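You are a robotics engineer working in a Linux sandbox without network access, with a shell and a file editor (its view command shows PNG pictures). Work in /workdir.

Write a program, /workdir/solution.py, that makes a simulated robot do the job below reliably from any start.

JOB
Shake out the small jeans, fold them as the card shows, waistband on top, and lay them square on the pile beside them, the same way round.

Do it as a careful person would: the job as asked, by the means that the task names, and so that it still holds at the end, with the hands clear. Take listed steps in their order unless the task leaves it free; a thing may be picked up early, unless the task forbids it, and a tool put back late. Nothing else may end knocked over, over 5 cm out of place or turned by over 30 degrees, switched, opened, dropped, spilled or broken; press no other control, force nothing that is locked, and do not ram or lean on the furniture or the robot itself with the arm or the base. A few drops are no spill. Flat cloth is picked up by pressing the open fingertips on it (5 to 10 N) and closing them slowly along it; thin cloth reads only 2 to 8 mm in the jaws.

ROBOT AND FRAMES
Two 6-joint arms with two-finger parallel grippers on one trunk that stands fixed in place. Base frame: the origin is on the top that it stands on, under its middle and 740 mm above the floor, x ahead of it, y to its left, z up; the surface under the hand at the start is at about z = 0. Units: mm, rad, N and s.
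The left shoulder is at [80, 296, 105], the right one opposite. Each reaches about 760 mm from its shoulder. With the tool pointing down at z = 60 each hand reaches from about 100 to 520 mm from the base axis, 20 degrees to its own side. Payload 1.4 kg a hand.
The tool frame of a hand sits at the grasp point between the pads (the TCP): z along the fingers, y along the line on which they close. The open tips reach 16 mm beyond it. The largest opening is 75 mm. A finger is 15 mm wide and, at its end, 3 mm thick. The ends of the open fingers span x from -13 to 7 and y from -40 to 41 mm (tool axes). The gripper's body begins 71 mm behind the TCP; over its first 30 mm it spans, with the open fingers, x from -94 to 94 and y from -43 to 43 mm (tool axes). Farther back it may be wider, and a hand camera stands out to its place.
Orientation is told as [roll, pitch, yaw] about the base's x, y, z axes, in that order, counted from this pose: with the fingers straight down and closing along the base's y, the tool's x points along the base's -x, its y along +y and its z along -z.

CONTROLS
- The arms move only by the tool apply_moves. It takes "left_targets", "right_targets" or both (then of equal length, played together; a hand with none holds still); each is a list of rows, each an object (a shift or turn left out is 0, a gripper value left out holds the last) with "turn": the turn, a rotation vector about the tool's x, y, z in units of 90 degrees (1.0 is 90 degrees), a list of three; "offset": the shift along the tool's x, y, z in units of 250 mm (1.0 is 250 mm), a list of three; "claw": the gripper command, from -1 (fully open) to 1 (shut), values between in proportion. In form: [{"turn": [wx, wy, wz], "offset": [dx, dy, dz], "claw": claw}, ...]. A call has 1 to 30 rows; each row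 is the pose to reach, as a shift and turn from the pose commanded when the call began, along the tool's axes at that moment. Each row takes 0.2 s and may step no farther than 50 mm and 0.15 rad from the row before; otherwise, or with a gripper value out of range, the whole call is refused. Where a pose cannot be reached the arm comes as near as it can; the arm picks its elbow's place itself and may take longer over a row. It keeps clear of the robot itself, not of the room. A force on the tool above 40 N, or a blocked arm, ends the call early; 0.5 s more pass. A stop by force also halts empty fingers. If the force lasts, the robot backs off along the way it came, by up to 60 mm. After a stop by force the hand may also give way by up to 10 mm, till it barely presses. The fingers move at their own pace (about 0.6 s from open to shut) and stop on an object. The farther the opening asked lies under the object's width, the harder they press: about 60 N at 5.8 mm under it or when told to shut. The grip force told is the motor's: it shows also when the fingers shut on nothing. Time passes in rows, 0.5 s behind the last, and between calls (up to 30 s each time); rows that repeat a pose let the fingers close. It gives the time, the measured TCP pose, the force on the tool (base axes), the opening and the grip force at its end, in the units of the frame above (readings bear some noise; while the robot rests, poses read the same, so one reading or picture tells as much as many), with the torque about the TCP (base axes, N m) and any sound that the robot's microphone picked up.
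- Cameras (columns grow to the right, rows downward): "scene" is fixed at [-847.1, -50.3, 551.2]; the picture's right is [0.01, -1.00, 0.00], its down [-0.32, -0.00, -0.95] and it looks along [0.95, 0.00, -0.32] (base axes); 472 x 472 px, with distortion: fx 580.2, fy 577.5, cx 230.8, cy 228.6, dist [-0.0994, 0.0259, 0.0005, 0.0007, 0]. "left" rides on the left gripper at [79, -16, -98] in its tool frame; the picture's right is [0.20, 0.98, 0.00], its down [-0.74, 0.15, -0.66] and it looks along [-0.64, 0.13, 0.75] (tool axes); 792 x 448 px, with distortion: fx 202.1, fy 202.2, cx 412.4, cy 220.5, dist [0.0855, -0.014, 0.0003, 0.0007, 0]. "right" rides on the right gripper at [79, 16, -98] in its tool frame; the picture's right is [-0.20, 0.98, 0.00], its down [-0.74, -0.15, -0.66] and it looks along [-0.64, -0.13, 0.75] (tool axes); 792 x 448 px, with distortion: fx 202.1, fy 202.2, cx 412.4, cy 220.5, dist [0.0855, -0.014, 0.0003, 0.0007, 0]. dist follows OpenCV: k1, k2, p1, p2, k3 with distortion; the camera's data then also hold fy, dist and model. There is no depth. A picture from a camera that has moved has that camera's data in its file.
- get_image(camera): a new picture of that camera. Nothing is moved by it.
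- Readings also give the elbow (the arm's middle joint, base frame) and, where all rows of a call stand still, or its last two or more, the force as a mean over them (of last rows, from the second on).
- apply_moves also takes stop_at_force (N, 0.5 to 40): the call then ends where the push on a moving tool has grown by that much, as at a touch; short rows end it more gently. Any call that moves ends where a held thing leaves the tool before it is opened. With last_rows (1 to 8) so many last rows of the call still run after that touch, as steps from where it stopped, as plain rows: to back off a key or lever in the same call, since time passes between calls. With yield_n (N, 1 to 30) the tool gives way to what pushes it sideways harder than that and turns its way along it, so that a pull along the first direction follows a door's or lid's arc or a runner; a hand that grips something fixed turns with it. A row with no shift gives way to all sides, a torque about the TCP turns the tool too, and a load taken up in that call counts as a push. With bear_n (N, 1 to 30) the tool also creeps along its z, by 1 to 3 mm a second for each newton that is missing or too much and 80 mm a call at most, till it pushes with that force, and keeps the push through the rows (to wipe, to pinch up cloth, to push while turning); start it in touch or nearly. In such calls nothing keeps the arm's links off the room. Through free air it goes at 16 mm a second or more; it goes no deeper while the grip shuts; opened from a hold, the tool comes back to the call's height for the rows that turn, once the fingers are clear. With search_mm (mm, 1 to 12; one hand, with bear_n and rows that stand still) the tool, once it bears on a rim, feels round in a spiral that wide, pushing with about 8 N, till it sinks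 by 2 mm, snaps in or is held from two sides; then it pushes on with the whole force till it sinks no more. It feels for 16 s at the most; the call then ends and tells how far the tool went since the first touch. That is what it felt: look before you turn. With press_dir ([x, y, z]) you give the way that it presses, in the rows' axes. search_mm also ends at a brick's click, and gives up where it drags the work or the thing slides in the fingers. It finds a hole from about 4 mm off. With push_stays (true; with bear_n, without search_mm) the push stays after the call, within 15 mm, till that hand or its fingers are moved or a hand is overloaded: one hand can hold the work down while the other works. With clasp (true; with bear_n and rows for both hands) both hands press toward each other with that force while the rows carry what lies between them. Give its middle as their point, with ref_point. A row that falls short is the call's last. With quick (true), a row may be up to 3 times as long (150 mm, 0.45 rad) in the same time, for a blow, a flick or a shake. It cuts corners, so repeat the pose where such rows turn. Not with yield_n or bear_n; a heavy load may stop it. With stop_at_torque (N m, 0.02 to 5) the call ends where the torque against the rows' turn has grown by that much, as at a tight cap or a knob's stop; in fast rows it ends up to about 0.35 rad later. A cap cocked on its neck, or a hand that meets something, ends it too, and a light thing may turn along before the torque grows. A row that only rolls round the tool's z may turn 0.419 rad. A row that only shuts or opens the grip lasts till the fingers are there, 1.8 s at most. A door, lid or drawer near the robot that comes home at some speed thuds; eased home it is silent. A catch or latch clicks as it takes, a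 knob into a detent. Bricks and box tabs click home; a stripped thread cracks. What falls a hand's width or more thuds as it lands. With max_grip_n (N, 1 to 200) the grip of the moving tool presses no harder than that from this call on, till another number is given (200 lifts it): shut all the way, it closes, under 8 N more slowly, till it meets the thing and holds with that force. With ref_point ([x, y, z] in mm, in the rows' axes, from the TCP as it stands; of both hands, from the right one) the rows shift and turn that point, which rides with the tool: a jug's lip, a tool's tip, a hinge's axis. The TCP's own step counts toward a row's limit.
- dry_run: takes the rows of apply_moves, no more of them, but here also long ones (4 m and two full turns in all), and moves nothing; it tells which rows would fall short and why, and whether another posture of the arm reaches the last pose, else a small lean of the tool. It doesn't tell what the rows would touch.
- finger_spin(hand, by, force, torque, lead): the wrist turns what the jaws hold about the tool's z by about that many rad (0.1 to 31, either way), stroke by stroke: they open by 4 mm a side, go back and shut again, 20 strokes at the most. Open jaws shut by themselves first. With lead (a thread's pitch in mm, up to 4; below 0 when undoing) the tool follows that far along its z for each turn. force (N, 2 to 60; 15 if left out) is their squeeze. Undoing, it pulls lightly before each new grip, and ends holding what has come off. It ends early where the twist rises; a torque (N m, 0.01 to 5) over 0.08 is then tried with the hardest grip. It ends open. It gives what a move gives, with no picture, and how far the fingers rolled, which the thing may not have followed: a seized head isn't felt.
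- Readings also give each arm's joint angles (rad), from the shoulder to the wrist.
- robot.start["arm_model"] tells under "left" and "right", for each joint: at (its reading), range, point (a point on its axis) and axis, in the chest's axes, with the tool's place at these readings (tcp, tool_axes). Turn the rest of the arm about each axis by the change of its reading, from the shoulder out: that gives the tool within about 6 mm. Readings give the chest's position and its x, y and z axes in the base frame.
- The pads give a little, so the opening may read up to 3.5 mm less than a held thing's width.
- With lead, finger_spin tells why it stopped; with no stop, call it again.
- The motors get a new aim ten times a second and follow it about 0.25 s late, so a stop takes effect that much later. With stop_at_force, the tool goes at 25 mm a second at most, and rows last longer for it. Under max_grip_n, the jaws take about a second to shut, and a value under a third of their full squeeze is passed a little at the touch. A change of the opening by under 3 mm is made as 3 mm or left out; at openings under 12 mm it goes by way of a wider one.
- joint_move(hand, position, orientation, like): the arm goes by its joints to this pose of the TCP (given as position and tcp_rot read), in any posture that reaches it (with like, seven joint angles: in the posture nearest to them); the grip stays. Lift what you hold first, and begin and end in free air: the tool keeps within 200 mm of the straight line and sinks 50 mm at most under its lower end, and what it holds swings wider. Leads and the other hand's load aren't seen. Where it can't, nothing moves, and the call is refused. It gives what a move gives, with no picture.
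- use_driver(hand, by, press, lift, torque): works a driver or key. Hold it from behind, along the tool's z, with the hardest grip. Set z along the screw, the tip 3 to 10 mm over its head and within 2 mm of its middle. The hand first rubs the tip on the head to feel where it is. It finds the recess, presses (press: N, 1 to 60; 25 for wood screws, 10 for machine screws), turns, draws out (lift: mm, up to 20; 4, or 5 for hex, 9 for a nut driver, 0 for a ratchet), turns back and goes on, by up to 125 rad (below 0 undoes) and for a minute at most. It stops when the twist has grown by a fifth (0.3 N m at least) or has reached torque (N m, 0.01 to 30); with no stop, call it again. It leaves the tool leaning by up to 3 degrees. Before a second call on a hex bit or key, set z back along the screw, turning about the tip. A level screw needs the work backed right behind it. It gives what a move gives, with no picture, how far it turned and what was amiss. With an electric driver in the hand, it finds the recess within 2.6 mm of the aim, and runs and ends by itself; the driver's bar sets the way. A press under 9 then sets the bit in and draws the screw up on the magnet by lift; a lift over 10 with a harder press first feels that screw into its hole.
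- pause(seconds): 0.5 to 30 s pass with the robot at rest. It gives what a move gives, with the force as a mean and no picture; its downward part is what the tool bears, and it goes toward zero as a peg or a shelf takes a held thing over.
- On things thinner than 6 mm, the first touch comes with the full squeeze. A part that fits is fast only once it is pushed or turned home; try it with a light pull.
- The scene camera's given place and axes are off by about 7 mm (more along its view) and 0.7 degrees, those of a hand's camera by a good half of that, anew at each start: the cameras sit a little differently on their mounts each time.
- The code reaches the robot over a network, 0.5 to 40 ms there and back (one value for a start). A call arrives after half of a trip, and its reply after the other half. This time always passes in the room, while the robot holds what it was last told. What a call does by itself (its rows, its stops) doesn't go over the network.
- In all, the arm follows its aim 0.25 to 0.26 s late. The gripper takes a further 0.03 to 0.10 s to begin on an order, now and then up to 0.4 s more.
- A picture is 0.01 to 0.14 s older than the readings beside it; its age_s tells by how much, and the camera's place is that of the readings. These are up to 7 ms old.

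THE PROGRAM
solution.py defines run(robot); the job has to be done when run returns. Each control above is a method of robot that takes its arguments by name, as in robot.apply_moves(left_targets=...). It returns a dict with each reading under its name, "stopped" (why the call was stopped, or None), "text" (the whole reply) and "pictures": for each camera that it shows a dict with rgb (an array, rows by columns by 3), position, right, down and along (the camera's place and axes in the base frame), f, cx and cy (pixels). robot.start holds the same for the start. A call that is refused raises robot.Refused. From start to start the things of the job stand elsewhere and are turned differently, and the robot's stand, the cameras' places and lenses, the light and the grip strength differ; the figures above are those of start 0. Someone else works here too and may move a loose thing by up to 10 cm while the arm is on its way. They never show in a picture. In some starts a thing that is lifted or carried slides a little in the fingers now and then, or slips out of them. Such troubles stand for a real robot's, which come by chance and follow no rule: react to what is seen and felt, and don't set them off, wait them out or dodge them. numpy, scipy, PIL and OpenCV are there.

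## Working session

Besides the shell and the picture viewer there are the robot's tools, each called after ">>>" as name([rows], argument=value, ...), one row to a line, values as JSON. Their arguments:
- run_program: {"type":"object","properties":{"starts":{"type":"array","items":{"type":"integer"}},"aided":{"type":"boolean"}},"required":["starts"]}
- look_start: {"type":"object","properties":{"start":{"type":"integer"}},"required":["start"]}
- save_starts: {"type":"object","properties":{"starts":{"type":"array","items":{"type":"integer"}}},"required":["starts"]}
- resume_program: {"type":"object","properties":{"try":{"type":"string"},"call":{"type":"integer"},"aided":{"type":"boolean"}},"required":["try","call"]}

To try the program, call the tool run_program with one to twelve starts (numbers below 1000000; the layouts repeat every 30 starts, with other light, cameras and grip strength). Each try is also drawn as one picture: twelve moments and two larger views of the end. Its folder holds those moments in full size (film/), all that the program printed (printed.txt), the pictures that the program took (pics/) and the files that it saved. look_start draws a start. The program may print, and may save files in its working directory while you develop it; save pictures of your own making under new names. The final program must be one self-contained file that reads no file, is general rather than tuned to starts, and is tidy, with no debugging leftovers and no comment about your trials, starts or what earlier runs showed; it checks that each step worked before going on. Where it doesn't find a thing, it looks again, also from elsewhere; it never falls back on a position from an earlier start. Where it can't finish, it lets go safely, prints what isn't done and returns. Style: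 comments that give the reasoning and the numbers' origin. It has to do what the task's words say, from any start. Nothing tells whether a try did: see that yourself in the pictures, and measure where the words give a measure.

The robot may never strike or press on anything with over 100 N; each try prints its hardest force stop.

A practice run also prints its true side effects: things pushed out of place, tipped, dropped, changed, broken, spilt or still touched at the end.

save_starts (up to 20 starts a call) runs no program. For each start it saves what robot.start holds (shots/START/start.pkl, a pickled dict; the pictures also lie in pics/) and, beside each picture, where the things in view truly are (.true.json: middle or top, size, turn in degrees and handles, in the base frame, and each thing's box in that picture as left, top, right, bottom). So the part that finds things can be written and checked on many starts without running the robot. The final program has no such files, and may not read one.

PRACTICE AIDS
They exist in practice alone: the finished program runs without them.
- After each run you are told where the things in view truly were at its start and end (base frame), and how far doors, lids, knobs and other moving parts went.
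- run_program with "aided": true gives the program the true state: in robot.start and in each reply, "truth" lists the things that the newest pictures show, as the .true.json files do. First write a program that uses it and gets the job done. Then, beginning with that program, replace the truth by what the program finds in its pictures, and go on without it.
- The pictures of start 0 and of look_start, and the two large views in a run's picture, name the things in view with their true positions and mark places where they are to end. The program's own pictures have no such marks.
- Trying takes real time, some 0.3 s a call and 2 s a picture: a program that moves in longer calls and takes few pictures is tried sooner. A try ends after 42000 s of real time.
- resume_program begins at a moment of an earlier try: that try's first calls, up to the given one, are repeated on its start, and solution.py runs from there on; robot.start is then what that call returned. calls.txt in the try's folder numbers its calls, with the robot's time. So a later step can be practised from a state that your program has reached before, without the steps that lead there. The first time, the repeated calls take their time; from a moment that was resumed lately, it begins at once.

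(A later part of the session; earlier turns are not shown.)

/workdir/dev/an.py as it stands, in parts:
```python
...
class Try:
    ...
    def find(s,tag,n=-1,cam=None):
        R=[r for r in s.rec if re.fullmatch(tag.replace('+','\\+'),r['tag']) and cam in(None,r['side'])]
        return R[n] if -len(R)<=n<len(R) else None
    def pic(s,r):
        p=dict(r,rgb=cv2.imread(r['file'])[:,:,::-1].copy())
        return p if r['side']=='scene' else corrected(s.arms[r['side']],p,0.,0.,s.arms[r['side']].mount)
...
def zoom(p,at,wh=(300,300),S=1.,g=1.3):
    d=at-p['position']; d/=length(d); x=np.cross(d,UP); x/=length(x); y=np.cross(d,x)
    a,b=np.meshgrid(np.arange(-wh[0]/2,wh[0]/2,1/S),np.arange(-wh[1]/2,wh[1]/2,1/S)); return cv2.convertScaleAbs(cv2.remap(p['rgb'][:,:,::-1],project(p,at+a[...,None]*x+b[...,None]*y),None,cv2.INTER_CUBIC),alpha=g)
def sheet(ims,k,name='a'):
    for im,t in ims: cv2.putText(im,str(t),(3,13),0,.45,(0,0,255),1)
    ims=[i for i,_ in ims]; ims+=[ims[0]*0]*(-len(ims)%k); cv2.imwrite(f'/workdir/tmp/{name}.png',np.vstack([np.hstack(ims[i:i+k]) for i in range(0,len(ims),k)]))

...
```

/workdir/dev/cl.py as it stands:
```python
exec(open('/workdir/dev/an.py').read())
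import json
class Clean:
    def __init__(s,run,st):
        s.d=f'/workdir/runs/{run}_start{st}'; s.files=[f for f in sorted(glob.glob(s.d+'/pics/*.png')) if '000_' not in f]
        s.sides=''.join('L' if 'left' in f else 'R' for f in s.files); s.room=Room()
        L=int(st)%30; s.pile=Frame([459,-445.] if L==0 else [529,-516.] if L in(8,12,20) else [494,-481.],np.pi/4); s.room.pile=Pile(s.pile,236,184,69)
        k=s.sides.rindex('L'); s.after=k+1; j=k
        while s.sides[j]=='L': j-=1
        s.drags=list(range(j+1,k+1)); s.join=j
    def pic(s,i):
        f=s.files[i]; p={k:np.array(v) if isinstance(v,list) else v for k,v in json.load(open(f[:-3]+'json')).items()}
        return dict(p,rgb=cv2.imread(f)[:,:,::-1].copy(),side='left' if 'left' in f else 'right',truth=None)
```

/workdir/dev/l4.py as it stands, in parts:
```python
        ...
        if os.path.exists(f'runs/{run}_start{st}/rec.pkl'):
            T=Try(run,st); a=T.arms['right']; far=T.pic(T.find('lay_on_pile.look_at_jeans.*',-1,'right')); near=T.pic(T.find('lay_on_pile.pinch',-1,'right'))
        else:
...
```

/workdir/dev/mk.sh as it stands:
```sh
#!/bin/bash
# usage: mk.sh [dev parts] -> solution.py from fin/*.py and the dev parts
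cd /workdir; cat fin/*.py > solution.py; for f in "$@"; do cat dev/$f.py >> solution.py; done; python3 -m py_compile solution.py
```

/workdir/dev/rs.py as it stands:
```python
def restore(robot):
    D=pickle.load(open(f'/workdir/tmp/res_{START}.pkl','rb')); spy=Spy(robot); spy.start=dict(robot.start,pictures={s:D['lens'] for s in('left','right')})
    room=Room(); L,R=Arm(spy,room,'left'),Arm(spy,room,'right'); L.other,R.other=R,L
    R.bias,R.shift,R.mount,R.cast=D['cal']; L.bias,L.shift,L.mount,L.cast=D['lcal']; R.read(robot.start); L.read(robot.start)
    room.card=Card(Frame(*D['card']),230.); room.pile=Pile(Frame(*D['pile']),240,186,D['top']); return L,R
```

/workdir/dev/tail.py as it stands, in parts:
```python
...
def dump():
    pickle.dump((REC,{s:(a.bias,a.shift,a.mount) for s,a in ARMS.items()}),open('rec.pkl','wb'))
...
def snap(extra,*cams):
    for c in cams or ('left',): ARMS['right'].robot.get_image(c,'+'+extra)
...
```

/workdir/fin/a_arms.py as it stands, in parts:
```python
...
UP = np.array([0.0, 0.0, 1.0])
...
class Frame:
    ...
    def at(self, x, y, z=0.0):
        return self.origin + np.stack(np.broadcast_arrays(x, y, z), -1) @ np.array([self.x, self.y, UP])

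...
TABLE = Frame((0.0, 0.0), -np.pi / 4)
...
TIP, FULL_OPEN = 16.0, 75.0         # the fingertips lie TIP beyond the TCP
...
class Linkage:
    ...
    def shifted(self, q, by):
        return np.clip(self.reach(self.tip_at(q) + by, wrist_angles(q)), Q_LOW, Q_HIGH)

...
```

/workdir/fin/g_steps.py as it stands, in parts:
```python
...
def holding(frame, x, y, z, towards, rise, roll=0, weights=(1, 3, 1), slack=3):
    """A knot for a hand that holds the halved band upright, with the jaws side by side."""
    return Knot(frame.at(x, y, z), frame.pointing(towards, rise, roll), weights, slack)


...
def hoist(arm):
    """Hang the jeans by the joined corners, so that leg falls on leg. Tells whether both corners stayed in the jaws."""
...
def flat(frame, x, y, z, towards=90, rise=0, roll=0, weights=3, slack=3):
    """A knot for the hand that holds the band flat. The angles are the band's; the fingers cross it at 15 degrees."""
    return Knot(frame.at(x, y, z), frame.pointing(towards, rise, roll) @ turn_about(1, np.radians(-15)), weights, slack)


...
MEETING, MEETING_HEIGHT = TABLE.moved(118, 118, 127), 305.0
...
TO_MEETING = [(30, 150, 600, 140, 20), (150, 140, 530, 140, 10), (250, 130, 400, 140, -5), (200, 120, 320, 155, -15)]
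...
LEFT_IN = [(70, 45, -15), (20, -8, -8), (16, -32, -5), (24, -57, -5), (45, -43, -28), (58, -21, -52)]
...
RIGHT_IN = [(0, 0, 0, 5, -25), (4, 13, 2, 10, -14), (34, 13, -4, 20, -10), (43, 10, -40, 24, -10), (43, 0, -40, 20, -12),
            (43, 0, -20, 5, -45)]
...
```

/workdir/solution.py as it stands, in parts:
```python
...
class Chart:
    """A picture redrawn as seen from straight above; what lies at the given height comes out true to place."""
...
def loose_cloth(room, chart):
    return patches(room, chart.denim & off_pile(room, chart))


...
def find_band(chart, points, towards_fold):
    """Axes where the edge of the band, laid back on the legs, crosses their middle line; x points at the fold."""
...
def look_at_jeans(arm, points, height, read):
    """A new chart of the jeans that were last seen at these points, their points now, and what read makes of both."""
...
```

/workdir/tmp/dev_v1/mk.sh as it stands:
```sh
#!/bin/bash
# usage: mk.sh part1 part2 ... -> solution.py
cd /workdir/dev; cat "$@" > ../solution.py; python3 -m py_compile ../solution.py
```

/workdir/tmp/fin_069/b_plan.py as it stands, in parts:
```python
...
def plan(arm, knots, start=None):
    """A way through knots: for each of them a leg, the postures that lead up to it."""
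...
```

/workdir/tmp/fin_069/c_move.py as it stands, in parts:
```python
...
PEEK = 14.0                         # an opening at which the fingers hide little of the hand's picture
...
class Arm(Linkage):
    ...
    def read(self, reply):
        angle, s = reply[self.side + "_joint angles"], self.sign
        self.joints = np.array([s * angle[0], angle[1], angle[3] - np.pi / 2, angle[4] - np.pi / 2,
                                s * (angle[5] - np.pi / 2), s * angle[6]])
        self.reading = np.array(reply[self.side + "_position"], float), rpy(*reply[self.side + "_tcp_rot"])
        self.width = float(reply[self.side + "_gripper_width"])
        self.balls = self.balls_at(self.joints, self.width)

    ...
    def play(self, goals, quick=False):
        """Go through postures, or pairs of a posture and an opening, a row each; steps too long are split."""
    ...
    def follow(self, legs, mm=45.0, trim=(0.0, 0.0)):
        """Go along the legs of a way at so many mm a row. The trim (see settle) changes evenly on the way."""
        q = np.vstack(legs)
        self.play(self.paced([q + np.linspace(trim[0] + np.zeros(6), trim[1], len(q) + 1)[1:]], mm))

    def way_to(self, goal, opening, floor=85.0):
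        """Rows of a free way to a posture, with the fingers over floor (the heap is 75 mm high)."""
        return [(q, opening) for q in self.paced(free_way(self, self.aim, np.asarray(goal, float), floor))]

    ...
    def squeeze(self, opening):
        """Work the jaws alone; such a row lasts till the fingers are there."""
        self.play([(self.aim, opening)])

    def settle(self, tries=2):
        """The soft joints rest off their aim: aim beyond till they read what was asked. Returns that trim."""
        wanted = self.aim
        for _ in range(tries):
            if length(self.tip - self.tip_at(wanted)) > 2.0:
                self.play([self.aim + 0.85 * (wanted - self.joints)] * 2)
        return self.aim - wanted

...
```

View /workdir/tmp/b.png

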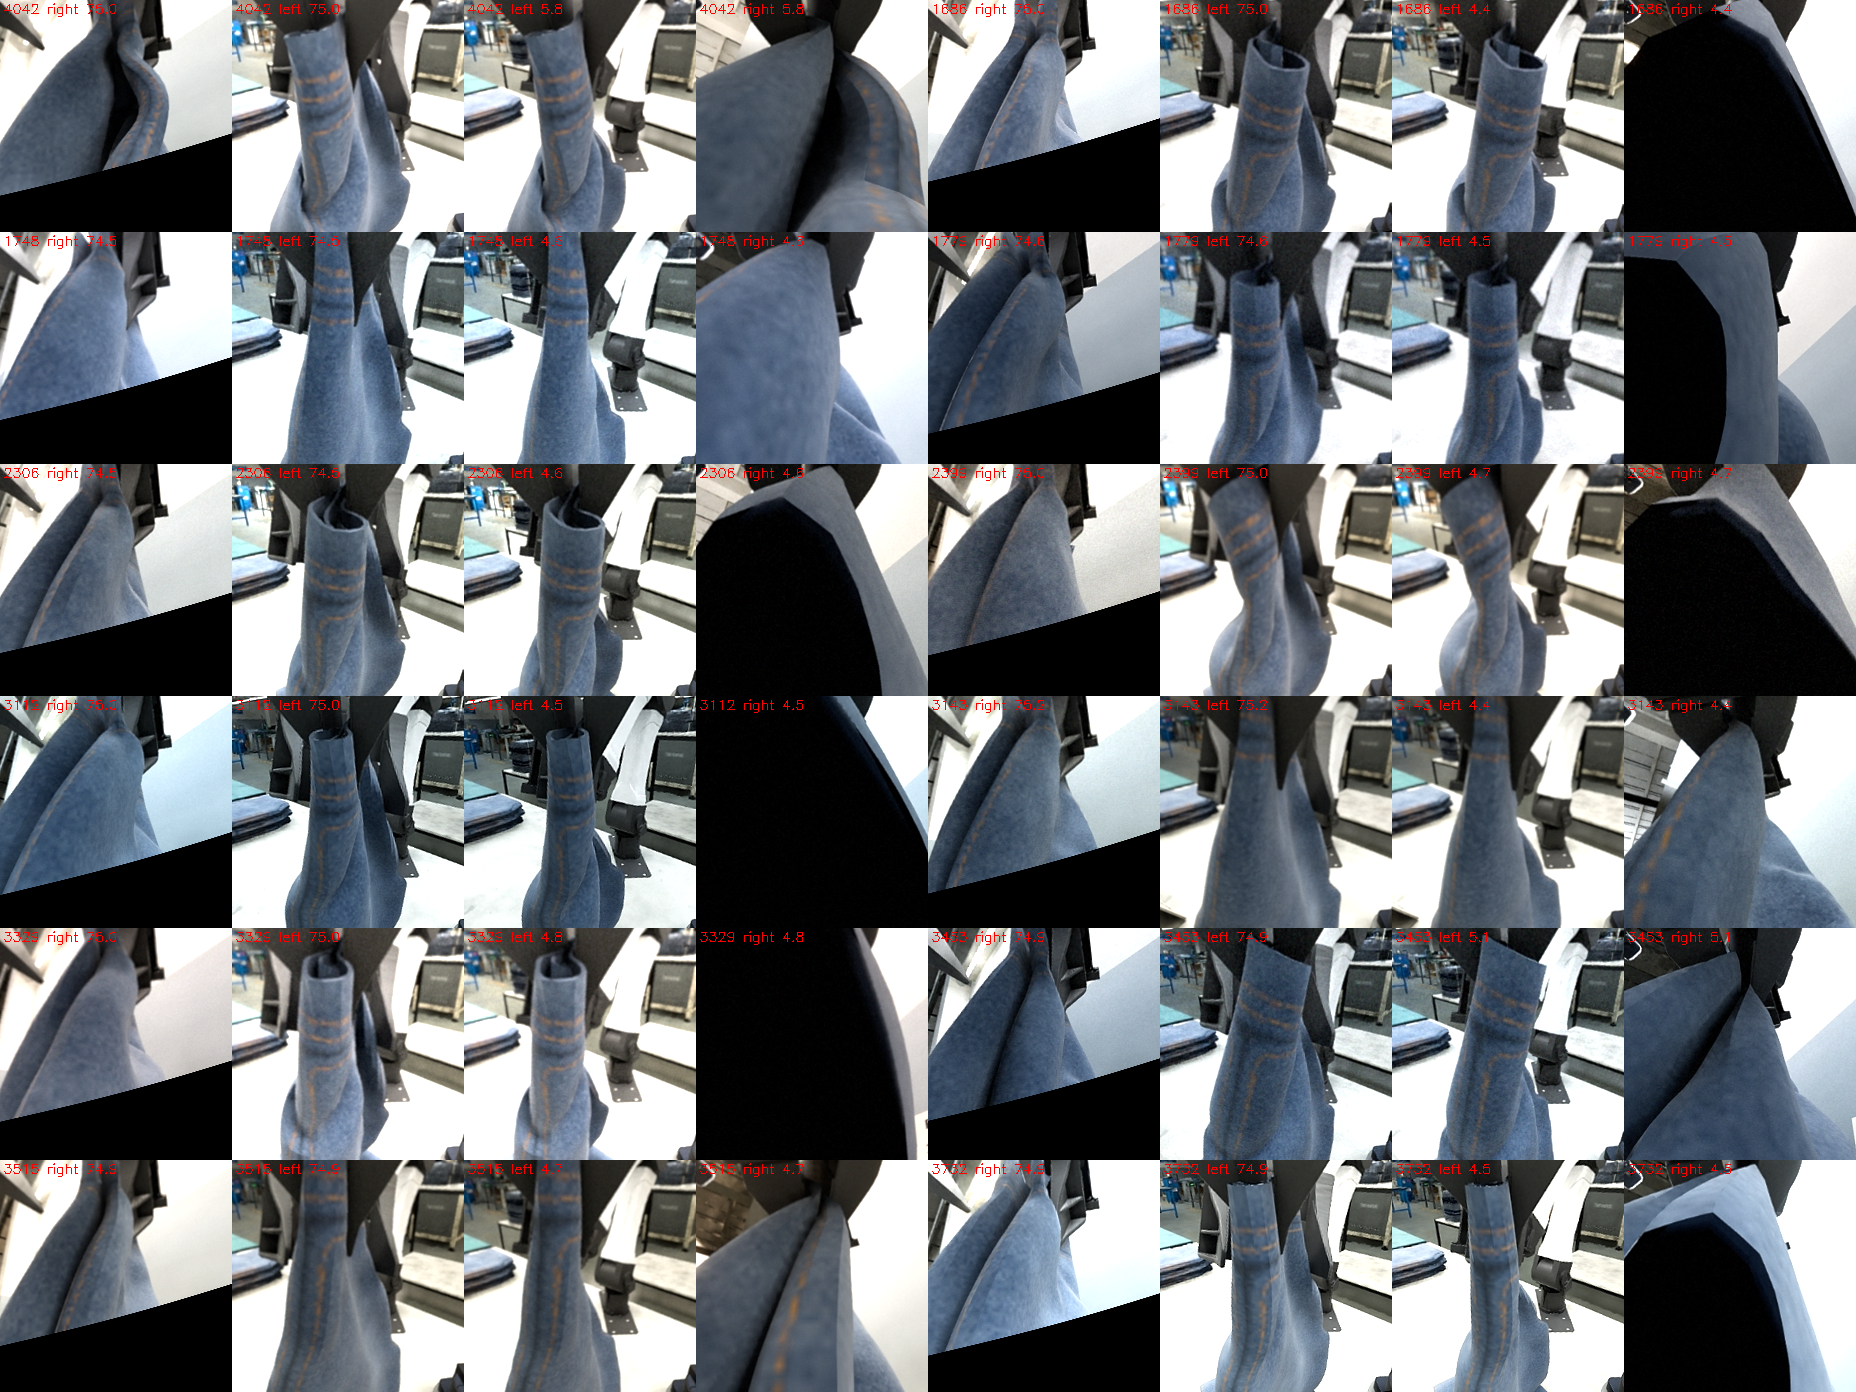

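```bash
cd /workdir; cat > dev/x28.py <<'E'
def run(robot):
    left,right=restore(robot); left.opening=PEEK; right.opening=0.
    hoist(right); band, z = MEETING, MEETING_HEIGHT
    right.follow(right.plan([holding(TABLE, *k, 0, 1, 8) for k in TO_MEETING] + [holding(band, 0, 0, z, 50, -15, 0, 8, 1)]))
    right.settle(); snap('meet','right')
    way = plan(left, [holding(band, x, 0, z + up, 180, rise, 0, 60, 1) for x, up, rise in LEFT_IN])
    left.play(left.way_to(way[0][-1], FULL_OPEN))
    trim = left.settle()
    left.follow(way[1:4], 25, (trim, trim))
    left.squeeze(0); snap('lshut','right')
    left.follow(way[4:], 25, (trim, trim)); snap('swung','right')
    way = right.plan([flat(band, x, y, z + up, towards, 5, roll, 20, 1) for x, y, up, towards, roll in RIGHT_IN])
    right.follow(way[:1], 30)
    trim = right.settle(1); snap('turned','right')
    right.squeeze(FULL_OPEN); snap('open','right','scene'); q=left.aim
    left.play([left.shifted(q,20*UP)]*2); snap('up20','right')
    left.play([left.shifted(q,45*UP)]*2); snap('up45','right','scene')
    left.play([q]*2); snap('down','right')
    right.follow(way[1:3], 14, (trim, trim)); snap('top','right')
    right.follow(way[3:-1], 14, (trim, trim)); snap('in','right')
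    right.squeeze(0); snap('shut','right'); print(left.width,right.width)
    dump()
E
dev/mk.sh tail rs x28
```

```text
(no output)
```

>>> resume_program(try="069_start4042", call=61, aided=true)

```text
start 4042: the program ran to its end; ended at 141 s after 37 calls; force stops 0; side effects: kid jeans is still touched; picture: runs/071_start4042/film.png
truly, at the start (base frame, mm): small jeans middle [228.0, -111.0, 19.0], its own corners (two of the hem, then the upper outer ends) [[234.0, -402.0, 10.0], [323.0, -138.0, 5.0], [312.0, -142.0, 8.0], [219.0, -70.0, 2.0]], the middle of its top edge [301.0, -47.0, 3.0], 39% lying open; folded small jeans middle [494.0, -481.0, 64.0], turned -45.0 degrees; folded small jeans middle [484.0, -484.0, 39.0], turned -44.0 degrees; jeans folding card middle [532.0, -91.0, 133.0], turned -49.0 degrees; folded small jeans middle [495.0, -481.0, 13.0], turned -46.0 degrees
truly, at the end (base frame, mm): small jeans middle [184.0, 12.0, 90.0], its own corners (two of the hem, then the upper outer ends) [[122.0, 29.0, 2.0], [152.0, 61.0, 2.0], [176.0, -2.0, 315.0], [167.0, 11.0, 317.0]], the middle of its top edge [193.0, 104.0, 313.0], 20% lying open; jeans folding card middle [532.0, -91.0, 133.0], turned -49.0 degrees
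5.6 4.5
```

```bash
cd /workdir; grep -E "PIC.* right|move" runs/071_start4042/log.txt | cut -c1-170; grep -E "move" runs/070_start4042/log.txt | cut -c1-170; cat > dev/l7.py <<'E'
exec(open('/workdir/dev/an.py').read())
T=Try(sys.argv[1],sys.argv[2]); ims=[]
fs={c:sorted(glob.glob(f'{T.d}/pics/*_{c}.png')) for c in('left','right','scene')}
for r in T.rec[::-1]: r['file']=fs[r['side']].pop()
for r in T.rec:
    if r['side']=='left': continue
    ims.append((zoom(T.pic(r),MEETING.at(25,0,245 if r['side']=='right' else 180),*(((220,220),1.5) if r['side']=='right' else ((440,440),.75)),1.5),r['tag']+' %.1f'%r['width']))
sheet(ims,6,'b')
E
python3 dev/l7.py 071 4042
```

```text
  move hoist l 7 t 105.4 cpu 0.3 wall 23 tip [29, 396, 350] err [5, 1, -5] F [0, 0, 0] w 14.6 
  move hoist r 21 t 111.2 cpu 1.1 wall 66 tip [276, 145, 606] err [5, 7, -22] F [0, 0, -4] w 6.7 
  move hoist r 6 t 113.0 cpu 0.0 wall 76 tip [9, 160, 643] err [-7, 10, -22] F [0, 0, -5] w 6.7 
  move run r 14 t 117.2 cpu 0.7 wall 104 tip [120, 114, 300] err [2, -4, -5] F [-1, 1, -2] w 6.7 
  move run r 2 t 118.1 cpu 0.0 wall 111 tip [118, 117, 303] err [1, -4, -6] F [0, 0, 0] w 6.7 
  move run r 2 t 119.0 cpu 0.0 wall 118 tip [119, 120, 305] err [2, -2, -6] F [0, 0, -2] w 6.7 
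PIC 2 run+meet right tip [119, 120, 305] w 6.7 [[66, 107, 2], [64, 151, 2], [118, 128, 311], [105, 128, 305], [114, 204, 239]] top 312.0
  move run l 15 t 123.0 cpu 0.5 wall 142 tip [74, 174, 351] err [-2, 0, 1] F [0, -1, 0] w 75.0 
  move run l 5 t 124.5 cpu 0.0 wall 153 tip [107, 138, 251] err [3, 1, 3] F [0, -1, 0] w 75.0 
  move run l 1 t 126.4 cpu 0.0 wall 173 tip [105, 137, 249] err [1, 0, 1] F [0, 0, 0] w 5.6 
PIC 3 run+lshut right tip [119, 120, 305] w 6.7 [[66, 107, 2], [64, 151, 2], [118, 128, 311], [106, 129, 305], [81, 194, 232]] top 312.0
  move run l 6 t 128.1 cpu 0.0 wall 191 tip [83, 165, 279] err [0, 1, -5] F [-1, -1, -4] w 5.6 
PIC 4 run+swung right tip [119, 120, 305] w 6.7 [[66, 107, 2], [64, 151, 2], [116, 127, 316], [104, 125, 313], [65, 211, 310]] top 320.0
  move run r 7 t 130.6 cpu 0.6 wall 213 tip [119, 119, 308] err [1, 1, 3] F [0, 1, 1] w 6.6 
  move run r 2 t 131.6 cpu 0.0 wall 223 tip [119, 118, 307] err [2, 1, 4] F [0, 1, 1] w 6.6 
PIC 6 run+turned right tip [119, 118, 307] w 6.6 [[66, 107, 2], [64, 151, 2], [120, 120, 309], [107, 127, 310], [64, 213, 310]] top 319.0
  move run r 1 t 132.7 cpu 0.0 wall 234 tip [118, 118, 306] err [1, 1, 3] F [1, 0, 1] w 75.0 
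PIC 7 run+open right tip [118, 118, 306] w 75.0 [[66, 107, 2], [64, 151, 2], [129, 130, 314], [110, 127, 314], [64, 213, 310]] top 319.0
  move run l 2 t 133.6 cpu 0.0 wall 241 tip [90, 166, 307] err [-2, 3, -1] F [0, 0, -4] w 5.6 
PIC 9 run+up20 right tip [118, 118, 306] w 75.0 [[66, 107, 2], [64, 151, 2], [132, 127, 344], [113, 124, 343], [69, 211, 336]] top 348.0
  move run l 3 t 134.8 cpu 0.0 wall 249 tip [116, 162, 343] err [-4, 2, -5] F [0, 0, 0] w 5.6 
PIC 10 run+up45 right tip [118, 118, 306] w 75.0 [[66, 107, 2], [64, 151, 2], [155, 124, 380], [130, 120, 380], [91, 207, 368]] top 384.0
  move run l 3 t 135.9 cpu 0.0 wall 258 tip [82, 166, 282] err [-1, 2, -2] F [0, -1, -1] w 5.6 
PIC 12 run+down right tip [118, 118, 306] w 75.0 [[66, 107, 2], [64, 151, 2], [130, 132, 317], [110, 127, 317], [64, 211, 313]] top 322.0
  move run r 4 t 137.4 cpu 0.0 wall 267 tip [88, 135, 299] err [2, 0, 0] F [-1, 0, 0] w 75.0 
PIC 14 run+top right tip [88, 135, 299] w 75.0 [[66, 107, 2], [64, 151, 2], [129, 130, 318], [109, 126, 317], [64, 212, 313]] top 322.0
  move run r 4 t 138.7 cpu 0.0 wall 275 tip [90, 149, 268] err [-1, -1, 4] F [0, 1, 0] w 75.0 
PIC 16 run+in right tip [90, 149, 268] w 75.0 [[66, 107, 2], [64, 151, 2], [130, 132, 318], [110, 127, 317], [64, 212, 313]] top 322.0
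  move run r 1 t 141.1 cpu 0.0 wall 302 tip [93, 152, 269] err [2, 2, 5] F [0, 0, 1] w 4.5 
PIC 17 run+shut right tip [93, 152, 269] w 4.5 [[66, 107, 2], [64, 151, 2], [126, 123, 315], [110, 126, 317], [63, 210, 313]] top 323.0
  move hoist l 7 t 105.5 cpu 0.5 wall 459 tip [29, 397, 352] err [5, 2, -3] F [-1, 0, -1] w 14.6 
  move hoist r 21 t 111.2 cpu 1.0 wall 516 tip [276, 145, 607] err [5, 7, -21] F [0, 0, -2] w 6.7 
  move hoist r 6 t 112.9 cpu 0.0 wall 530 tip [8, 160, 642] err [-8, 10, -23] F [0, -1, -6] w 6.7 
  move grip_flat r 14 t 116.9 cpu 0.7 wall 569 tip [120, 113, 301] err [2, -5, -4] F [1, 1, 0] w 6.7 
  move grip_flat r 2 t 117.8 cpu 0.0 wall 577 tip [118, 118, 302] err [1, -4, -6] F [0, -1, -1] w 6.7 
  move grip_flat r 2 t 118.7 cpu 0.0 wall 584 tip [117, 119, 305] err [1, -3, -6] F [-2, 0, -3] w 6.7 
  move grip_flat l 15 t 122.7 cpu 0.4 wall 611 tip [75, 174, 352] err [-1, 0, 2] F [0, 1, 2] w 75.0 
  move grip_flat l 5 t 124.2 cpu 0.0 wall 625 tip [106, 137, 251] err [2, 0, 3] F [0, -1, 0] w 75.0 
  move grip_flat l 1 t 129.7 cpu 0.0 wall 682 tip [106, 137, 250] err [2, 0, 2] F [-1, 1, 0] w 7.0 
  move grip_flat l 6 t 131.5 cpu 0.1 wall 710 tip [84, 165, 280] err [1, 1, -4] F [0, -1, -4] w 6.9 
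  move grip_flat r 7 t 134.0 cpu 0.6 wall 743 tip [119, 119, 308] err [1, 1, 3] F [2, 1, 1] w 6.6 
  move grip_flat r 2 t 134.9 cpu 0.0 wall 757 tip [118, 118, 306] err [1, 1, 3] F [1, 1, 1] w 6.6 
  move grip_flat r 1 t 136.1 cpu 0.0 wall 770 tip [119, 118, 305] err [2, 1, 2] F [1, 0, 1] w 75.0 
  move grip_flat r 8 t 138.2 cpu 0.1 wall 794 tip [91, 147, 270] err [0, -2, 6] F [-1, 0, 1] w 75.0 
  move grip_flat r 1 t 140.0 cpu 0.0 wall 817 tip [94, 152, 269] err [3, 3, 5] F [1, 0, 1] w 5.8 
  move grip_flat l 1 t 141.0 cpu 0.0 wall 833 tip [83, 165, 284] err [0, 1, 0] F [0, 1, 0] w 20.0 
  move grip_flat l 6 t 143.1 cpu 0.4 wall 859 tip [47, 212, 381] err [1, -2, 1] F [-1, 0, -3] w 19.8 
  move grip_flat r 5 t 144.7 cpu 0.0 wall 877 tip [91, 153, 273] err [-1, 1, -12] F [2, 1, -2] w 5.8 
  move grip_flat l 11 t 147.8 cpu 0.3 wall 911 tip [28, 395, 355] err [4, 0, 0] F [0, 0, 1] w 13.9 
```

View /workdir/tmp/b.png

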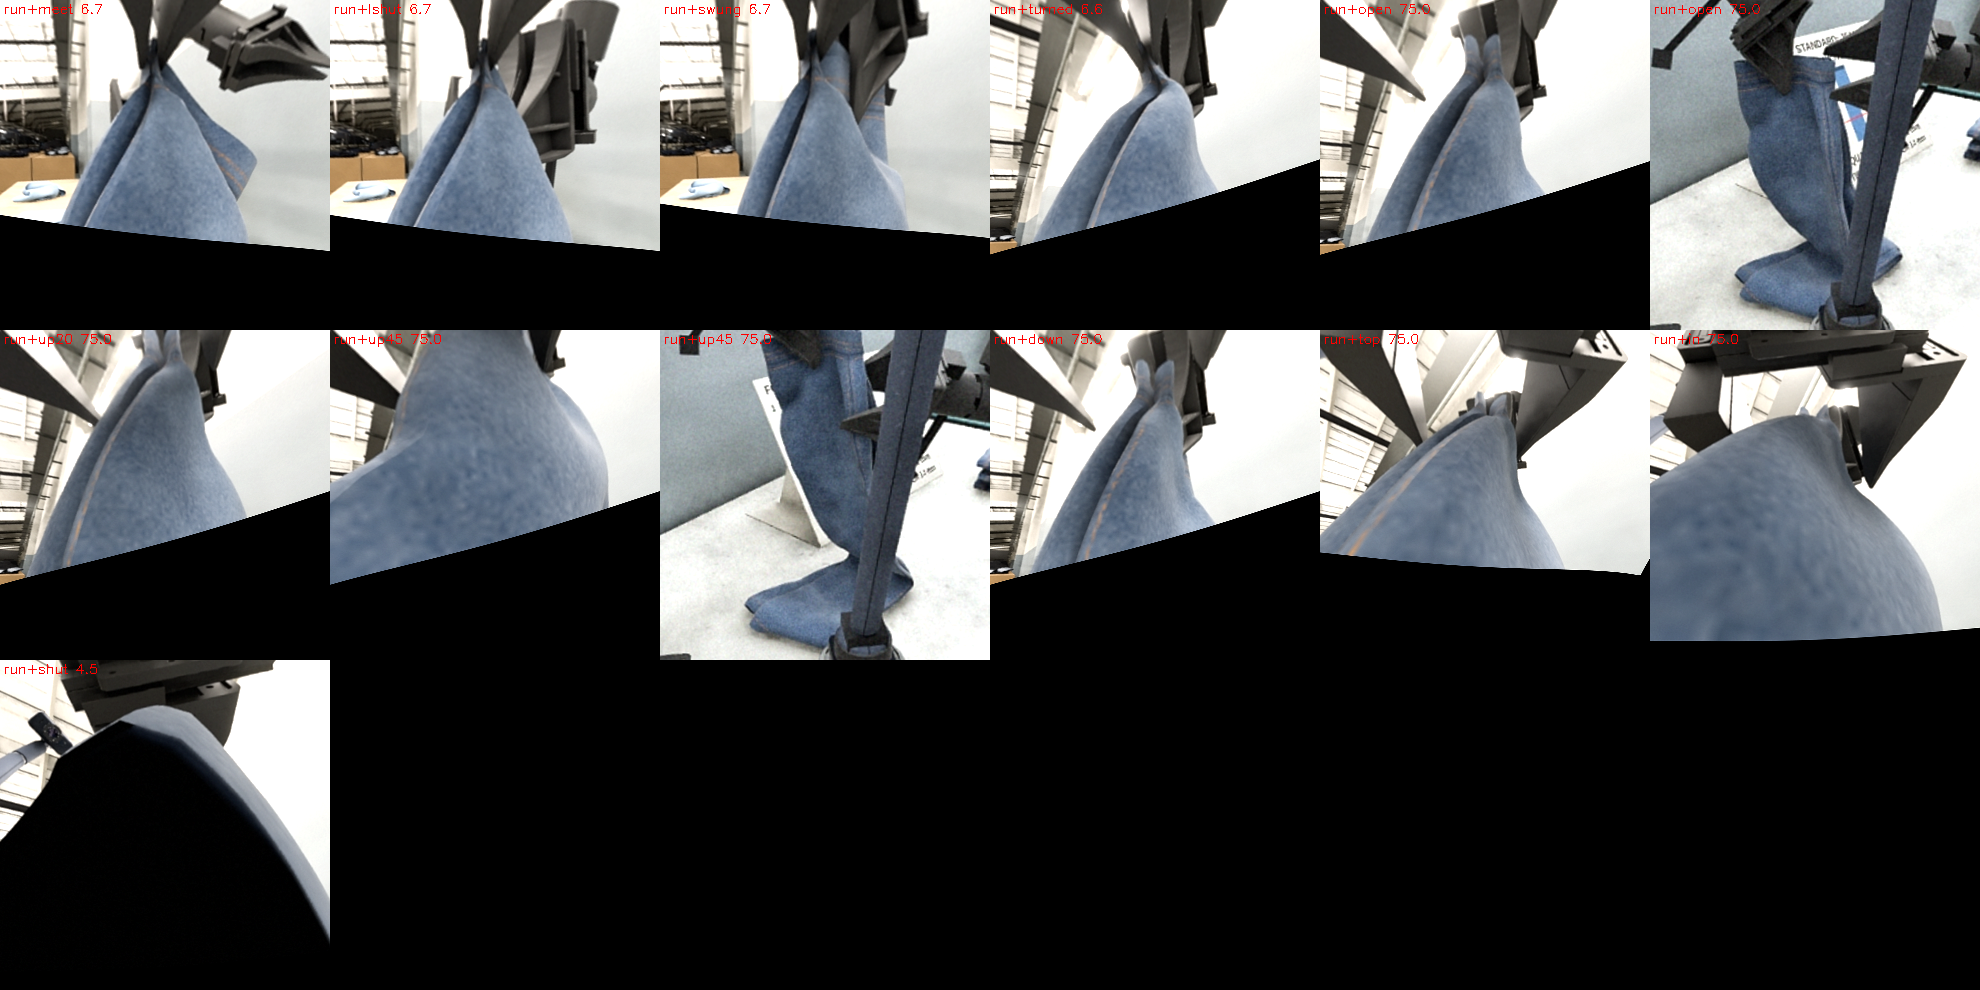

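```bash
cd /workdir; dev/mk.sh; cp solution.py tmp/clean_072.py; rm -rf tmp/fin_072; cp -r fin tmp/fin_072; diff tmp/clean_069.py solution.py; python3 -m pyflakes solution.py 2>&1 | head; python3 - <<'E'
exec(open('/workdir/dev/an.py').read())
import time
T=Try('068',3143); ch=Chart(T.pic(T.find('lay_on_pile.look_at_jeans.*',-1,'right')),20.); t=time.time(); b=find_band(ch,max(loose_cloth(T.room,ch),key=len),TABLE.x); print(b.origin,np.degrees(b.angle-TABLE.angle),time.time()-t)
E
```

```text
19a20
> from scipy.spatial import Delaunay
739a741,742
>     hull = Delaunay(cv2.convexHull(points[:, :2].astype(np.float32))[:, 0])     # fills any notch that the fingers hide
>     points = Chart.POINTS[hull.find_simplex(Chart.POINTS[..., :2]) >= 0]
1223,1226d1225
<         elif right.width > 6.5:     # lying flat, the halves read 5 mm: an edge is pleated, so go back and come in again
<             right.squeeze(FULL_OPEN)
<             right.follow([leg[-1:] for leg in way[3:0:-1] + way[2:-1]], 14, (trim, trim))
<             right.squeeze(0)
1370c1369
<         spot = band.moved(bite, 0, 180)
---
>         spot = band.moved(bite, -2, 180)        # it hangs straight from just beside its middle line; 2 mm make a degree
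python3.13: No module named pyflakes
[ 282.1 -152.2    0. ] 344.7158896595881 0.15809273719787598
```

>>> run_program(starts=[4290,4321,4352,4383,4414,4445,4476,4507,4538,4569,4600,4631])

```text
start 4290: the program ran to its end; ended at 234 s after 118 calls; force stops 0; side effects: none; picture: runs/072_start4290/film.png
truly, at the start (base frame, mm): small jeans middle [211.0, -97.0, 19.0], its own corners (two of the hem, then the upper outer ends) [[241.0, -387.0, 9.0], [308.0, -116.0, 5.0], [297.0, -121.0, 8.0], [198.0, -57.0, 2.0]], the middle of its top edge [279.0, -27.0, 3.0], 39% lying open; folded small jeans middle [459.0, -445.0, 64.0], turned -45.0 degrees; folded small jeans middle [449.0, -448.0, 39.0], turned -44.0 degrees; folded small jeans middle [460.0, -445.0, 13.0], turned -46.0 degrees; jeans folding card middle [509.0, -61.0, 133.0], turned -51.0 degrees
truly, at the end (base frame, mm): small jeans middle [465.0, -448.0, 92.0], its own corners (two of the hem, then the upper outer ends) [[402.0, -447.0, 79.0], [392.0, -453.0, 79.0], [510.0, -341.0, 103.0], [502.0, -364.0, 97.0]], the middle of its top edge [593.0, -410.0, 92.0], 23% lying open; folded small jeans middle [459.0, -445.0, 64.0], turned -45.0 degrees; folded small jeans middle [449.0, -448.0, 39.0], turned -44.0 degrees; folded small jeans middle [460.0, -445.0, 13.0], turned -46.0 degrees; jeans folding card middle [509.0, -61.0, 133.0], turned -51.0 degrees

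start 4321: the program ran to its end; ended at 223 s after 109 calls; force stops 0; side effects: none; picture: runs/072_start4321/film.png
truly, at the start (base frame, mm): small jeans middle [201.0, -115.0, 19.0], its own corners (two of the hem, then the upper outer ends) [[120.0, -395.0, 10.0], [284.0, -168.0, 5.0], [272.0, -169.0, 8.0], [204.0, -72.0, 2.0]], the middle of its top edge [290.0, -75.0, 3.0], 39% lying open; folded small jeans middle [494.0, -481.0, 64.0], turned -45.0 degrees; folded small jeans middle [484.0, -484.0, 39.0], turned -44.0 degrees; folded small jeans middle [495.0, -481.0, 13.0], turned -46.0 degrees; jeans folding card middle [471.0, 2.0, 133.0], turned -45.0 degrees
truly, at the end (base frame, mm): small jeans middle [487.0, -475.0, 92.0], its own corners (two of the hem, then the upper outer ends) [[441.0, -453.0, 78.0], [433.0, -468.0, 81.0], [552.0, -374.0, 110.0], [538.0, -390.0, 100.0]], the middle of its top edge [618.0, -460.0, 89.0], 23% lying open; folded small jeans middle [494.0, -481.0, 64.0], turned -45.0 degrees; folded small jeans middle [484.0, -484.0, 39.0], turned -44.0 degrees; folded small jeans middle [495.0, -481.0, 13.0], turned -46.0 degrees; jeans folding card middle [471.0, 2.0, 133.0], turned -45.0 degrees

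start 4352: the program ran to its end; ended at 249 s after 123 calls; force stops 0; side effects: none; picture: runs/072_start4352/film.png
truly, at the start (base frame, mm): small jeans middle [198.0, -84.0, 19.0], its own corners (two of the hem, then the upper outer ends) [[123.0, -365.0, 10.0], [282.0, -135.0, 5.0], [270.0, -137.0, 8.0], [200.0, -41.0, 2.0]], the middle of its top edge [286.0, -42.0, 3.0], 39% lying open; folded small jeans middle [494.0, -481.0, 64.0], turned -45.0 degrees; folded small jeans middle [484.0, -484.0, 39.0], turned -44.0 degrees; folded small jeans middle [495.0, -481.0, 13.0], turned -46.0 degrees; jeans folding card middle [465.0, 30.0, 133.0], turned -46.0 degrees
truly, at the end (base frame, mm): small jeans middle [501.0, -474.0, 92.0], its own corners (two of the hem, then the upper outer ends) [[419.0, -480.0, 79.0], [411.0, -485.0, 79.0], [555.0, -379.0, 115.0], [556.0, -376.0, 102.0]], the middle of its top edge [636.0, -453.0, 92.0], 22% lying open; folded small jeans middle [494.0, -481.0, 64.0], turned -45.0 degrees; folded small jeans middle [484.0, -484.0, 39.0], turned -44.0 degrees; folded small jeans middle [495.0, -481.0, 13.0], turned -46.0 degrees; jeans folding card middle [465.0, 30.0, 133.0], turned -46.0 degrees

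start 4383: the program ran to its end; ended at 236 s after 119 calls; force stops 0; side effects: none; picture: runs/072_start4383/film.png
truly, at the start (base frame, mm): small jeans middle [235.0, -140.0, 19.0], its own corners (two of the hem, then the upper outer ends) [[274.0, -428.0, 10.0], [332.0, -155.0, 5.0], [322.0, -161.0, 8.0], [221.0, -99.0, 2.0]], the middle of its top edge [300.0, -68.0, 3.0], 39% lying open; folded small jeans middle [494.0, -481.0, 64.0], turned -45.0 degrees; folded small jeans middle [484.0, -484.0, 39.0], turned -44.0 degrees; folded small jeans middle [495.0, -481.0, 13.0], turned -46.0 degrees; jeans folding card middle [386.0, 21.0, 133.0], turned -43.0 degrees
truly, at the end (base frame, mm): small jeans middle [502.0, -483.0, 93.0], its own corners (two of the hem, then the upper outer ends) [[448.0, -483.0, 79.0], [444.0, -501.0, 79.0], [558.0, -392.0, 109.0], [536.0, -392.0, 104.0]], the middle of its top edge [630.0, -451.0, 85.0], 23% lying open; folded small jeans middle [494.0, -481.0, 64.0], turned -45.0 degrees; folded small jeans middle [484.0, -484.0, 39.0], turned -44.0 degrees; folded small jeans middle [495.0, -481.0, 13.0], turned -46.0 degrees; jeans folding card middle [391.0, 27.0, 133.0], turned -42.0 degrees

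start 4414: the program ran to its end; ended at 240 s after 119 calls; force stops 0; side effects: none; picture: runs/072_start4414/film.png
truly, at the start (base frame, mm): small jeans middle [185.0, -111.0, 19.0], its own corners (two of the hem, then the upper outer ends) [[148.0, -400.0, 10.0], [275.0, -151.0, 5.0], [263.0, -154.0, 8.0], [182.0, -68.0, 2.0]], the middle of its top edge [267.0, -58.0, 3.0], 39% lying open; folded small jeans middle [494.0, -481.0, 64.0], turned -45.0 degrees; folded small jeans middle [484.0, -484.0, 39.0], turned -44.0 degrees; folded small jeans middle [495.0, -481.0, 13.0], turned -46.0 degrees; jeans folding card middle [473.0, 5.0, 133.0], turned -41.0 degrees
truly, at the end (base frame, mm): small jeans middle [495.0, -486.0, 92.0], its own corners (two of the hem, then the upper outer ends) [[414.0, -488.0, 79.0], [421.0, -500.0, 81.0], [540.0, -382.0, 111.0], [528.0, -384.0, 102.0]], the middle of its top edge [625.0, -449.0, 86.0], 22% lying open; folded small jeans middle [494.0, -481.0, 64.0], turned -45.0 degrees; folded small jeans middle [484.0, -484.0, 39.0], turned -44.0 degrees; folded small jeans middle [495.0, -481.0, 13.0], turned -46.0 degrees; jeans folding card middle [473.0, 5.0, 133.0], turned -41.0 degrees

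start 4445: the program ran to its end; ended at 219 s after 108 calls; force stops 0; side effects: none; picture: runs/072_start4445/film.png
truly, at the start (base frame, mm): small jeans middle [214.0, -103.0, 19.0], its own corners (two of the hem, then the upper outer ends) [[251.0, -392.0, 10.0], [312.0, -119.0, 5.0], [301.0, -125.0, 8.0], [200.0, -63.0, 2.0]], the middle of its top edge [280.0, -31.0, 3.0], 39% lying open; folded small jeans middle [494.0, -481.0, 64.0], turned -45.0 degrees; folded small jeans middle [484.0, -484.0, 39.0], turned -44.0 degrees; folded small jeans middle [495.0, -481.0, 13.0], turned -46.0 degrees; jeans folding card middle [491.0, -3.0, 133.0], turned -49.0 degrees
truly, at the end (base frame, mm): small jeans middle [483.0, -478.0, 92.0], its own corners (two of the hem, then the upper outer ends) [[413.0, -476.0, 83.0], [420.0, -490.0, 81.0], [552.0, -385.0, 114.0], [543.0, -391.0, 103.0]], the middle of its top edge [620.0, -466.0, 88.0], 23% lying open; folded small jeans middle [494.0, -481.0, 64.0], turned -45.0 degrees; folded small jeans middle [484.0, -484.0, 39.0], turned -44.0 degrees; folded small jeans middle [495.0, -481.0, 13.0], turned -46.0 degrees; jeans folding card middle [491.0, -3.0, 133.0], turned -49.0 degrees

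start 4476: the program ran to its end; ended at 219 s after 113 calls; force stops 0; side effects: none; picture: runs/072_start4476/film.png
truly, at the start (base frame, mm): small jeans middle [215.0, -147.0, 19.0], its own corners (two of the hem, then the upper outer ends) [[260.0, -434.0, 10.0], [313.0, -160.0, 5.0], [302.0, -166.0, 8.0], [200.0, -107.0, 2.0]], the middle of its top edge [279.0, -73.0, 3.0], 39% lying open; folded small jeans middle [494.0, -481.0, 64.0], turned -45.0 degrees; folded small jeans middle [484.0, -484.0, 39.0], turned -44.0 degrees; folded small jeans middle [495.0, -481.0, 13.0], turned -46.0 degrees; jeans folding card middle [449.0, 6.0, 133.0], turned -49.0 degrees
truly, at the end (base frame, mm): small jeans middle [492.0, -484.0, 93.0], its own corners (two of the hem, then the upper outer ends) [[428.0, -481.0, 79.0], [432.0, -493.0, 82.0], [557.0, -382.0, 119.0], [544.0, -392.0, 103.0]], the middle of its top edge [622.0, -461.0, 87.0], 22% lying open; folded small jeans middle [494.0, -481.0, 64.0], turned -45.0 degrees; folded small jeans middle [484.0, -484.0, 39.0], turned -44.0 degrees; folded small jeans middle [495.0, -481.0, 13.0], turned -46.0 degrees; jeans folding card middle [449.0, 6.0, 133.0], turned -49.0 degrees

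start 4507: the program ran to its end; ended at 231 s after 115 calls; force stops 0; side effects: none; picture: runs/072_start4507/film.png
truly, at the start (base frame, mm): small jeans middle [212.0, -90.0, 19.0], its own corners (two of the hem, then the upper outer ends) [[151.0, -375.0, 10.0], [299.0, -137.0, 5.0], [287.0, -139.0, 8.0], [212.0, -47.0, 2.0]], the middle of its top edge [298.0, -44.0, 3.0], 39% lying open; folded small jeans middle [494.0, -481.0, 64.0], turned -45.0 degrees; jeans folding card middle [551.0, -126.0, 133.0], turned -46.0 degrees; folded small jeans middle [484.0, -484.0, 39.0], turned -44.0 degrees; folded small jeans middle [495.0, -481.0, 13.0], turned -46.0 degrees
truly, at the end (base frame, mm): small jeans middle [506.0, -475.0, 91.0], its own corners (two of the hem, then the upper outer ends) [[448.0, -496.0, 79.0], [460.0, -455.0, 79.0], [562.0, -367.0, 112.0], [551.0, -379.0, 99.0]], the middle of its top edge [639.0, -441.0, 90.0], 24% lying open; folded small jeans middle [494.0, -481.0, 64.0], turned -45.0 degrees; folded small jeans middle [484.0, -484.0, 39.0], turned -44.0 degrees; folded small jeans middle [495.0, -481.0, 13.0], turned -46.0 degrees

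start 4538: the program ran to its end; ended at 264 s after 128 calls; force stops 0; side effects: none; picture: runs/072_start4538/film.png
truly, at the start (base frame, mm): small jeans middle [217.0, -124.0, 19.0], its own corners (two of the hem, then the upper outer ends) [[230.0, -415.0, 10.0], [313.0, -148.0, 5.0], [301.0, -153.0, 8.0], [206.0, -82.0, 2.0]], the middle of its top edge [288.0, -58.0, 3.0], 39% lying open; folded small jeans middle [529.0, -516.0, 64.0], turned -45.0 degrees; folded small jeans middle [520.0, -519.0, 39.0], turned -44.0 degrees; jeans folding card middle [588.0, -82.0, 133.0], turned -44.0 degrees; folded small jeans middle [531.0, -516.0, 13.0], turned -46.0 degrees
truly, at the end (base frame, mm): small jeans middle [513.0, -521.0, 94.0], its own corners (two of the hem, then the upper outer ends) [[468.0, -531.0, 79.0], [437.0, -521.0, 79.0], [573.0, -423.0, 113.0], [562.0, -442.0, 102.0]], the middle of its top edge [641.0, -495.0, 92.0], 21% lying open; folded small jeans middle [530.0, -516.0, 64.0], turned -45.0 degrees; folded small jeans middle [520.0, -519.0, 39.0], turned -44.0 degrees; folded small jeans middle [531.0, -516.0, 13.0], turned -46.0 degrees

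start 4569: the program ran to its end; ended at 240 s after 119 calls; force stops 0; side effects: none; picture: runs/072_start4569/film.png
truly, at the start (base frame, mm): small jeans middle [249.0, -150.0, 19.0], its own corners (two of the hem, then the upper outer ends) [[153.0, -425.0, 10.0], [329.0, -208.0, 5.0], [317.0, -208.0, 8.0], [255.0, -108.0, 2.0]], the middle of its top edge [340.0, -115.0, 3.0], 39% lying open; folded small jeans middle [494.0, -481.0, 64.0], turned -45.0 degrees; folded small jeans middle [484.0, -484.0, 39.0], turned -44.0 degrees; folded small jeans middle [495.0, -481.0, 13.0], turned -46.0 degrees; jeans folding card middle [442.0, 65.0, 133.0], turned -44.0 degrees
truly, at the end (base frame, mm): small jeans middle [497.0, -477.0, 92.0], its own corners (two of the hem, then the upper outer ends) [[425.0, -486.0, 80.0], [467.0, -527.0, 83.0], [549.0, -382.0, 111.0], [551.0, -391.0, 99.0]], the middle of its top edge [623.0, -468.0, 94.0], 23% lying open; folded small jeans middle [494.0, -481.0, 64.0], turned -45.0 degrees; folded small jeans middle [484.0, -484.0, 39.0], turned -44.0 degrees; folded small jeans middle [495.0, -481.0, 13.0], turned -46.0 degrees; jeans folding card middle [442.0, 65.0, 133.0], turned -44.0 degrees

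start 4600: the program ran to its end; ended at 229 s after 116 calls; force stops 0; side effects: none; picture: runs/072_start4600/film.png
truly, at the start (base frame, mm): small jeans middle [197.0, -152.0, 19.0], its own corners (two of the hem, then the upper outer ends) [[236.0, -440.0, 10.0], [295.0, -167.0, 5.0], [284.0, -173.0, 8.0], [183.0, -111.0, 2.0]], the middle of its top edge [263.0, -80.0, 3.0], 39% lying open; folded small jeans middle [494.0, -481.0, 64.0], turned -45.0 degrees; folded small jeans middle [484.0, -484.0, 39.0], turned -44.0 degrees; folded small jeans middle [495.0, -481.0, 13.0], turned -46.0 degrees; jeans folding card middle [477.0, 41.0, 133.0], turned -43.0 degrees
truly, at the end (base frame, mm): small jeans middle [492.0, -472.0, 92.0], its own corners (two of the hem, then the upper outer ends) [[428.0, -474.0, 79.0], [414.0, -485.0, 79.0], [565.0, -388.0, 114.0], [549.0, -388.0, 103.0]], the middle of its top edge [628.0, -462.0, 88.0], 23% lying open; folded small jeans middle [494.0, -481.0, 64.0], turned -45.0 degrees; folded small jeans middle [484.0, -484.0, 39.0], turned -44.0 degrees; folded small jeans middle [495.0, -481.0, 13.0], turned -46.0 degrees; jeans folding card middle [477.0, 41.0, 133.0], turned -43.0 degrees

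start 4631: the program ran to its end; ended at 227 s after 111 calls; force stops 0; side effects: none; picture: runs/072_start4631/film.png
truly, at the start (base frame, mm): small jeans middle [210.0, -84.0, 19.0], its own corners (two of the hem, then the upper outer ends) [[161.0, -371.0, 10.0], [299.0, -128.0, 5.0], [287.0, -130.0, 8.0], [209.0, -41.0, 2.0]], the middle of its top edge [294.0, -35.0, 3.0], 39% lying open; folded small jeans middle [494.0, -481.0, 64.0], turned -45.0 degrees; jeans folding card middle [552.0, -133.0, 133.0], turned -48.0 degrees; folded small jeans middle [484.0, -484.0, 39.0], turned -44.0 degrees; folded small jeans middle [495.0, -481.0, 13.0], turned -46.0 degrees
truly, at the end (base frame, mm): small jeans middle [497.0, -473.0, 92.0], its own corners (two of the hem, then the upper outer ends) [[412.0, -485.0, 79.0], [407.0, -491.0, 79.0], [563.0, -388.0, 109.0], [547.0, -382.0, 100.0]], the middle of its top edge [632.0, -453.0, 89.0], 22% lying open; folded small jeans middle [494.0, -481.0, 64.0], turned -45.0 degrees; folded small jeans middle [484.0, -484.0, 39.0], turned -44.0 degrees; folded small jeans middle [495.0, -481.0, 13.0], turned -46.0 degrees
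```

```bash
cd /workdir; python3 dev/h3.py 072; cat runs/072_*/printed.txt
```

```text
4290 pile [0, -2, 0, 240, 186] packet x [-126, 123] y [-93, 85] box [246, 181] turn [4]
4321 pile [-5, 1, 0, 240, 188] packet x [-134, 122] y [-76, 106] box [256, 179] turn [-3]
4352 pile [-1, -1, 0, 240, 188] packet x [-108, 123] y [-86, 90] box [232, 178] turn [-1]
4383 pile [-1, -1, 0, 240, 188] packet x [-120, 120] y [-96, 88] box [239, 189] turn [5]
4414 pile [-3, -1, 0, 240, 188] packet x [-126, 118] y [-94, 88] box [242, 185] turn [5]
4445 pile [-7, 1, -2, 239, 188] packet x [-133, 112] y [-74, 101] box [247, 176] turn [-2]
4476 pile [-1, 0, 0, 240, 190] packet x [-130, 116] y [-83, 89] box [250, 176] turn [-1]
4507 pile [-2, -4, 0, 242, 186] packet x [-125, 137] y [-85, 89] box [264, 178] turn [1]
4538 pile [-6, 0, -2, 241, 187] packet x [-135, 109] y [-70, 96] box [247, 171] turn [2]
4569 pile [0, -2, 0, 238, 186] packet x [-117, 113] y [-81, 97] box [233, 176] turn [-4]
4600 pile [0, -2, 0, 238, 186] packet x [-119, 115] y [-77, 101] box [236, 177] turn [-3]
4631 pile [-2, -1, -2, 241, 190] packet x [-109, 123] y [-80, 91] box [234, 174] turn [-1]
```

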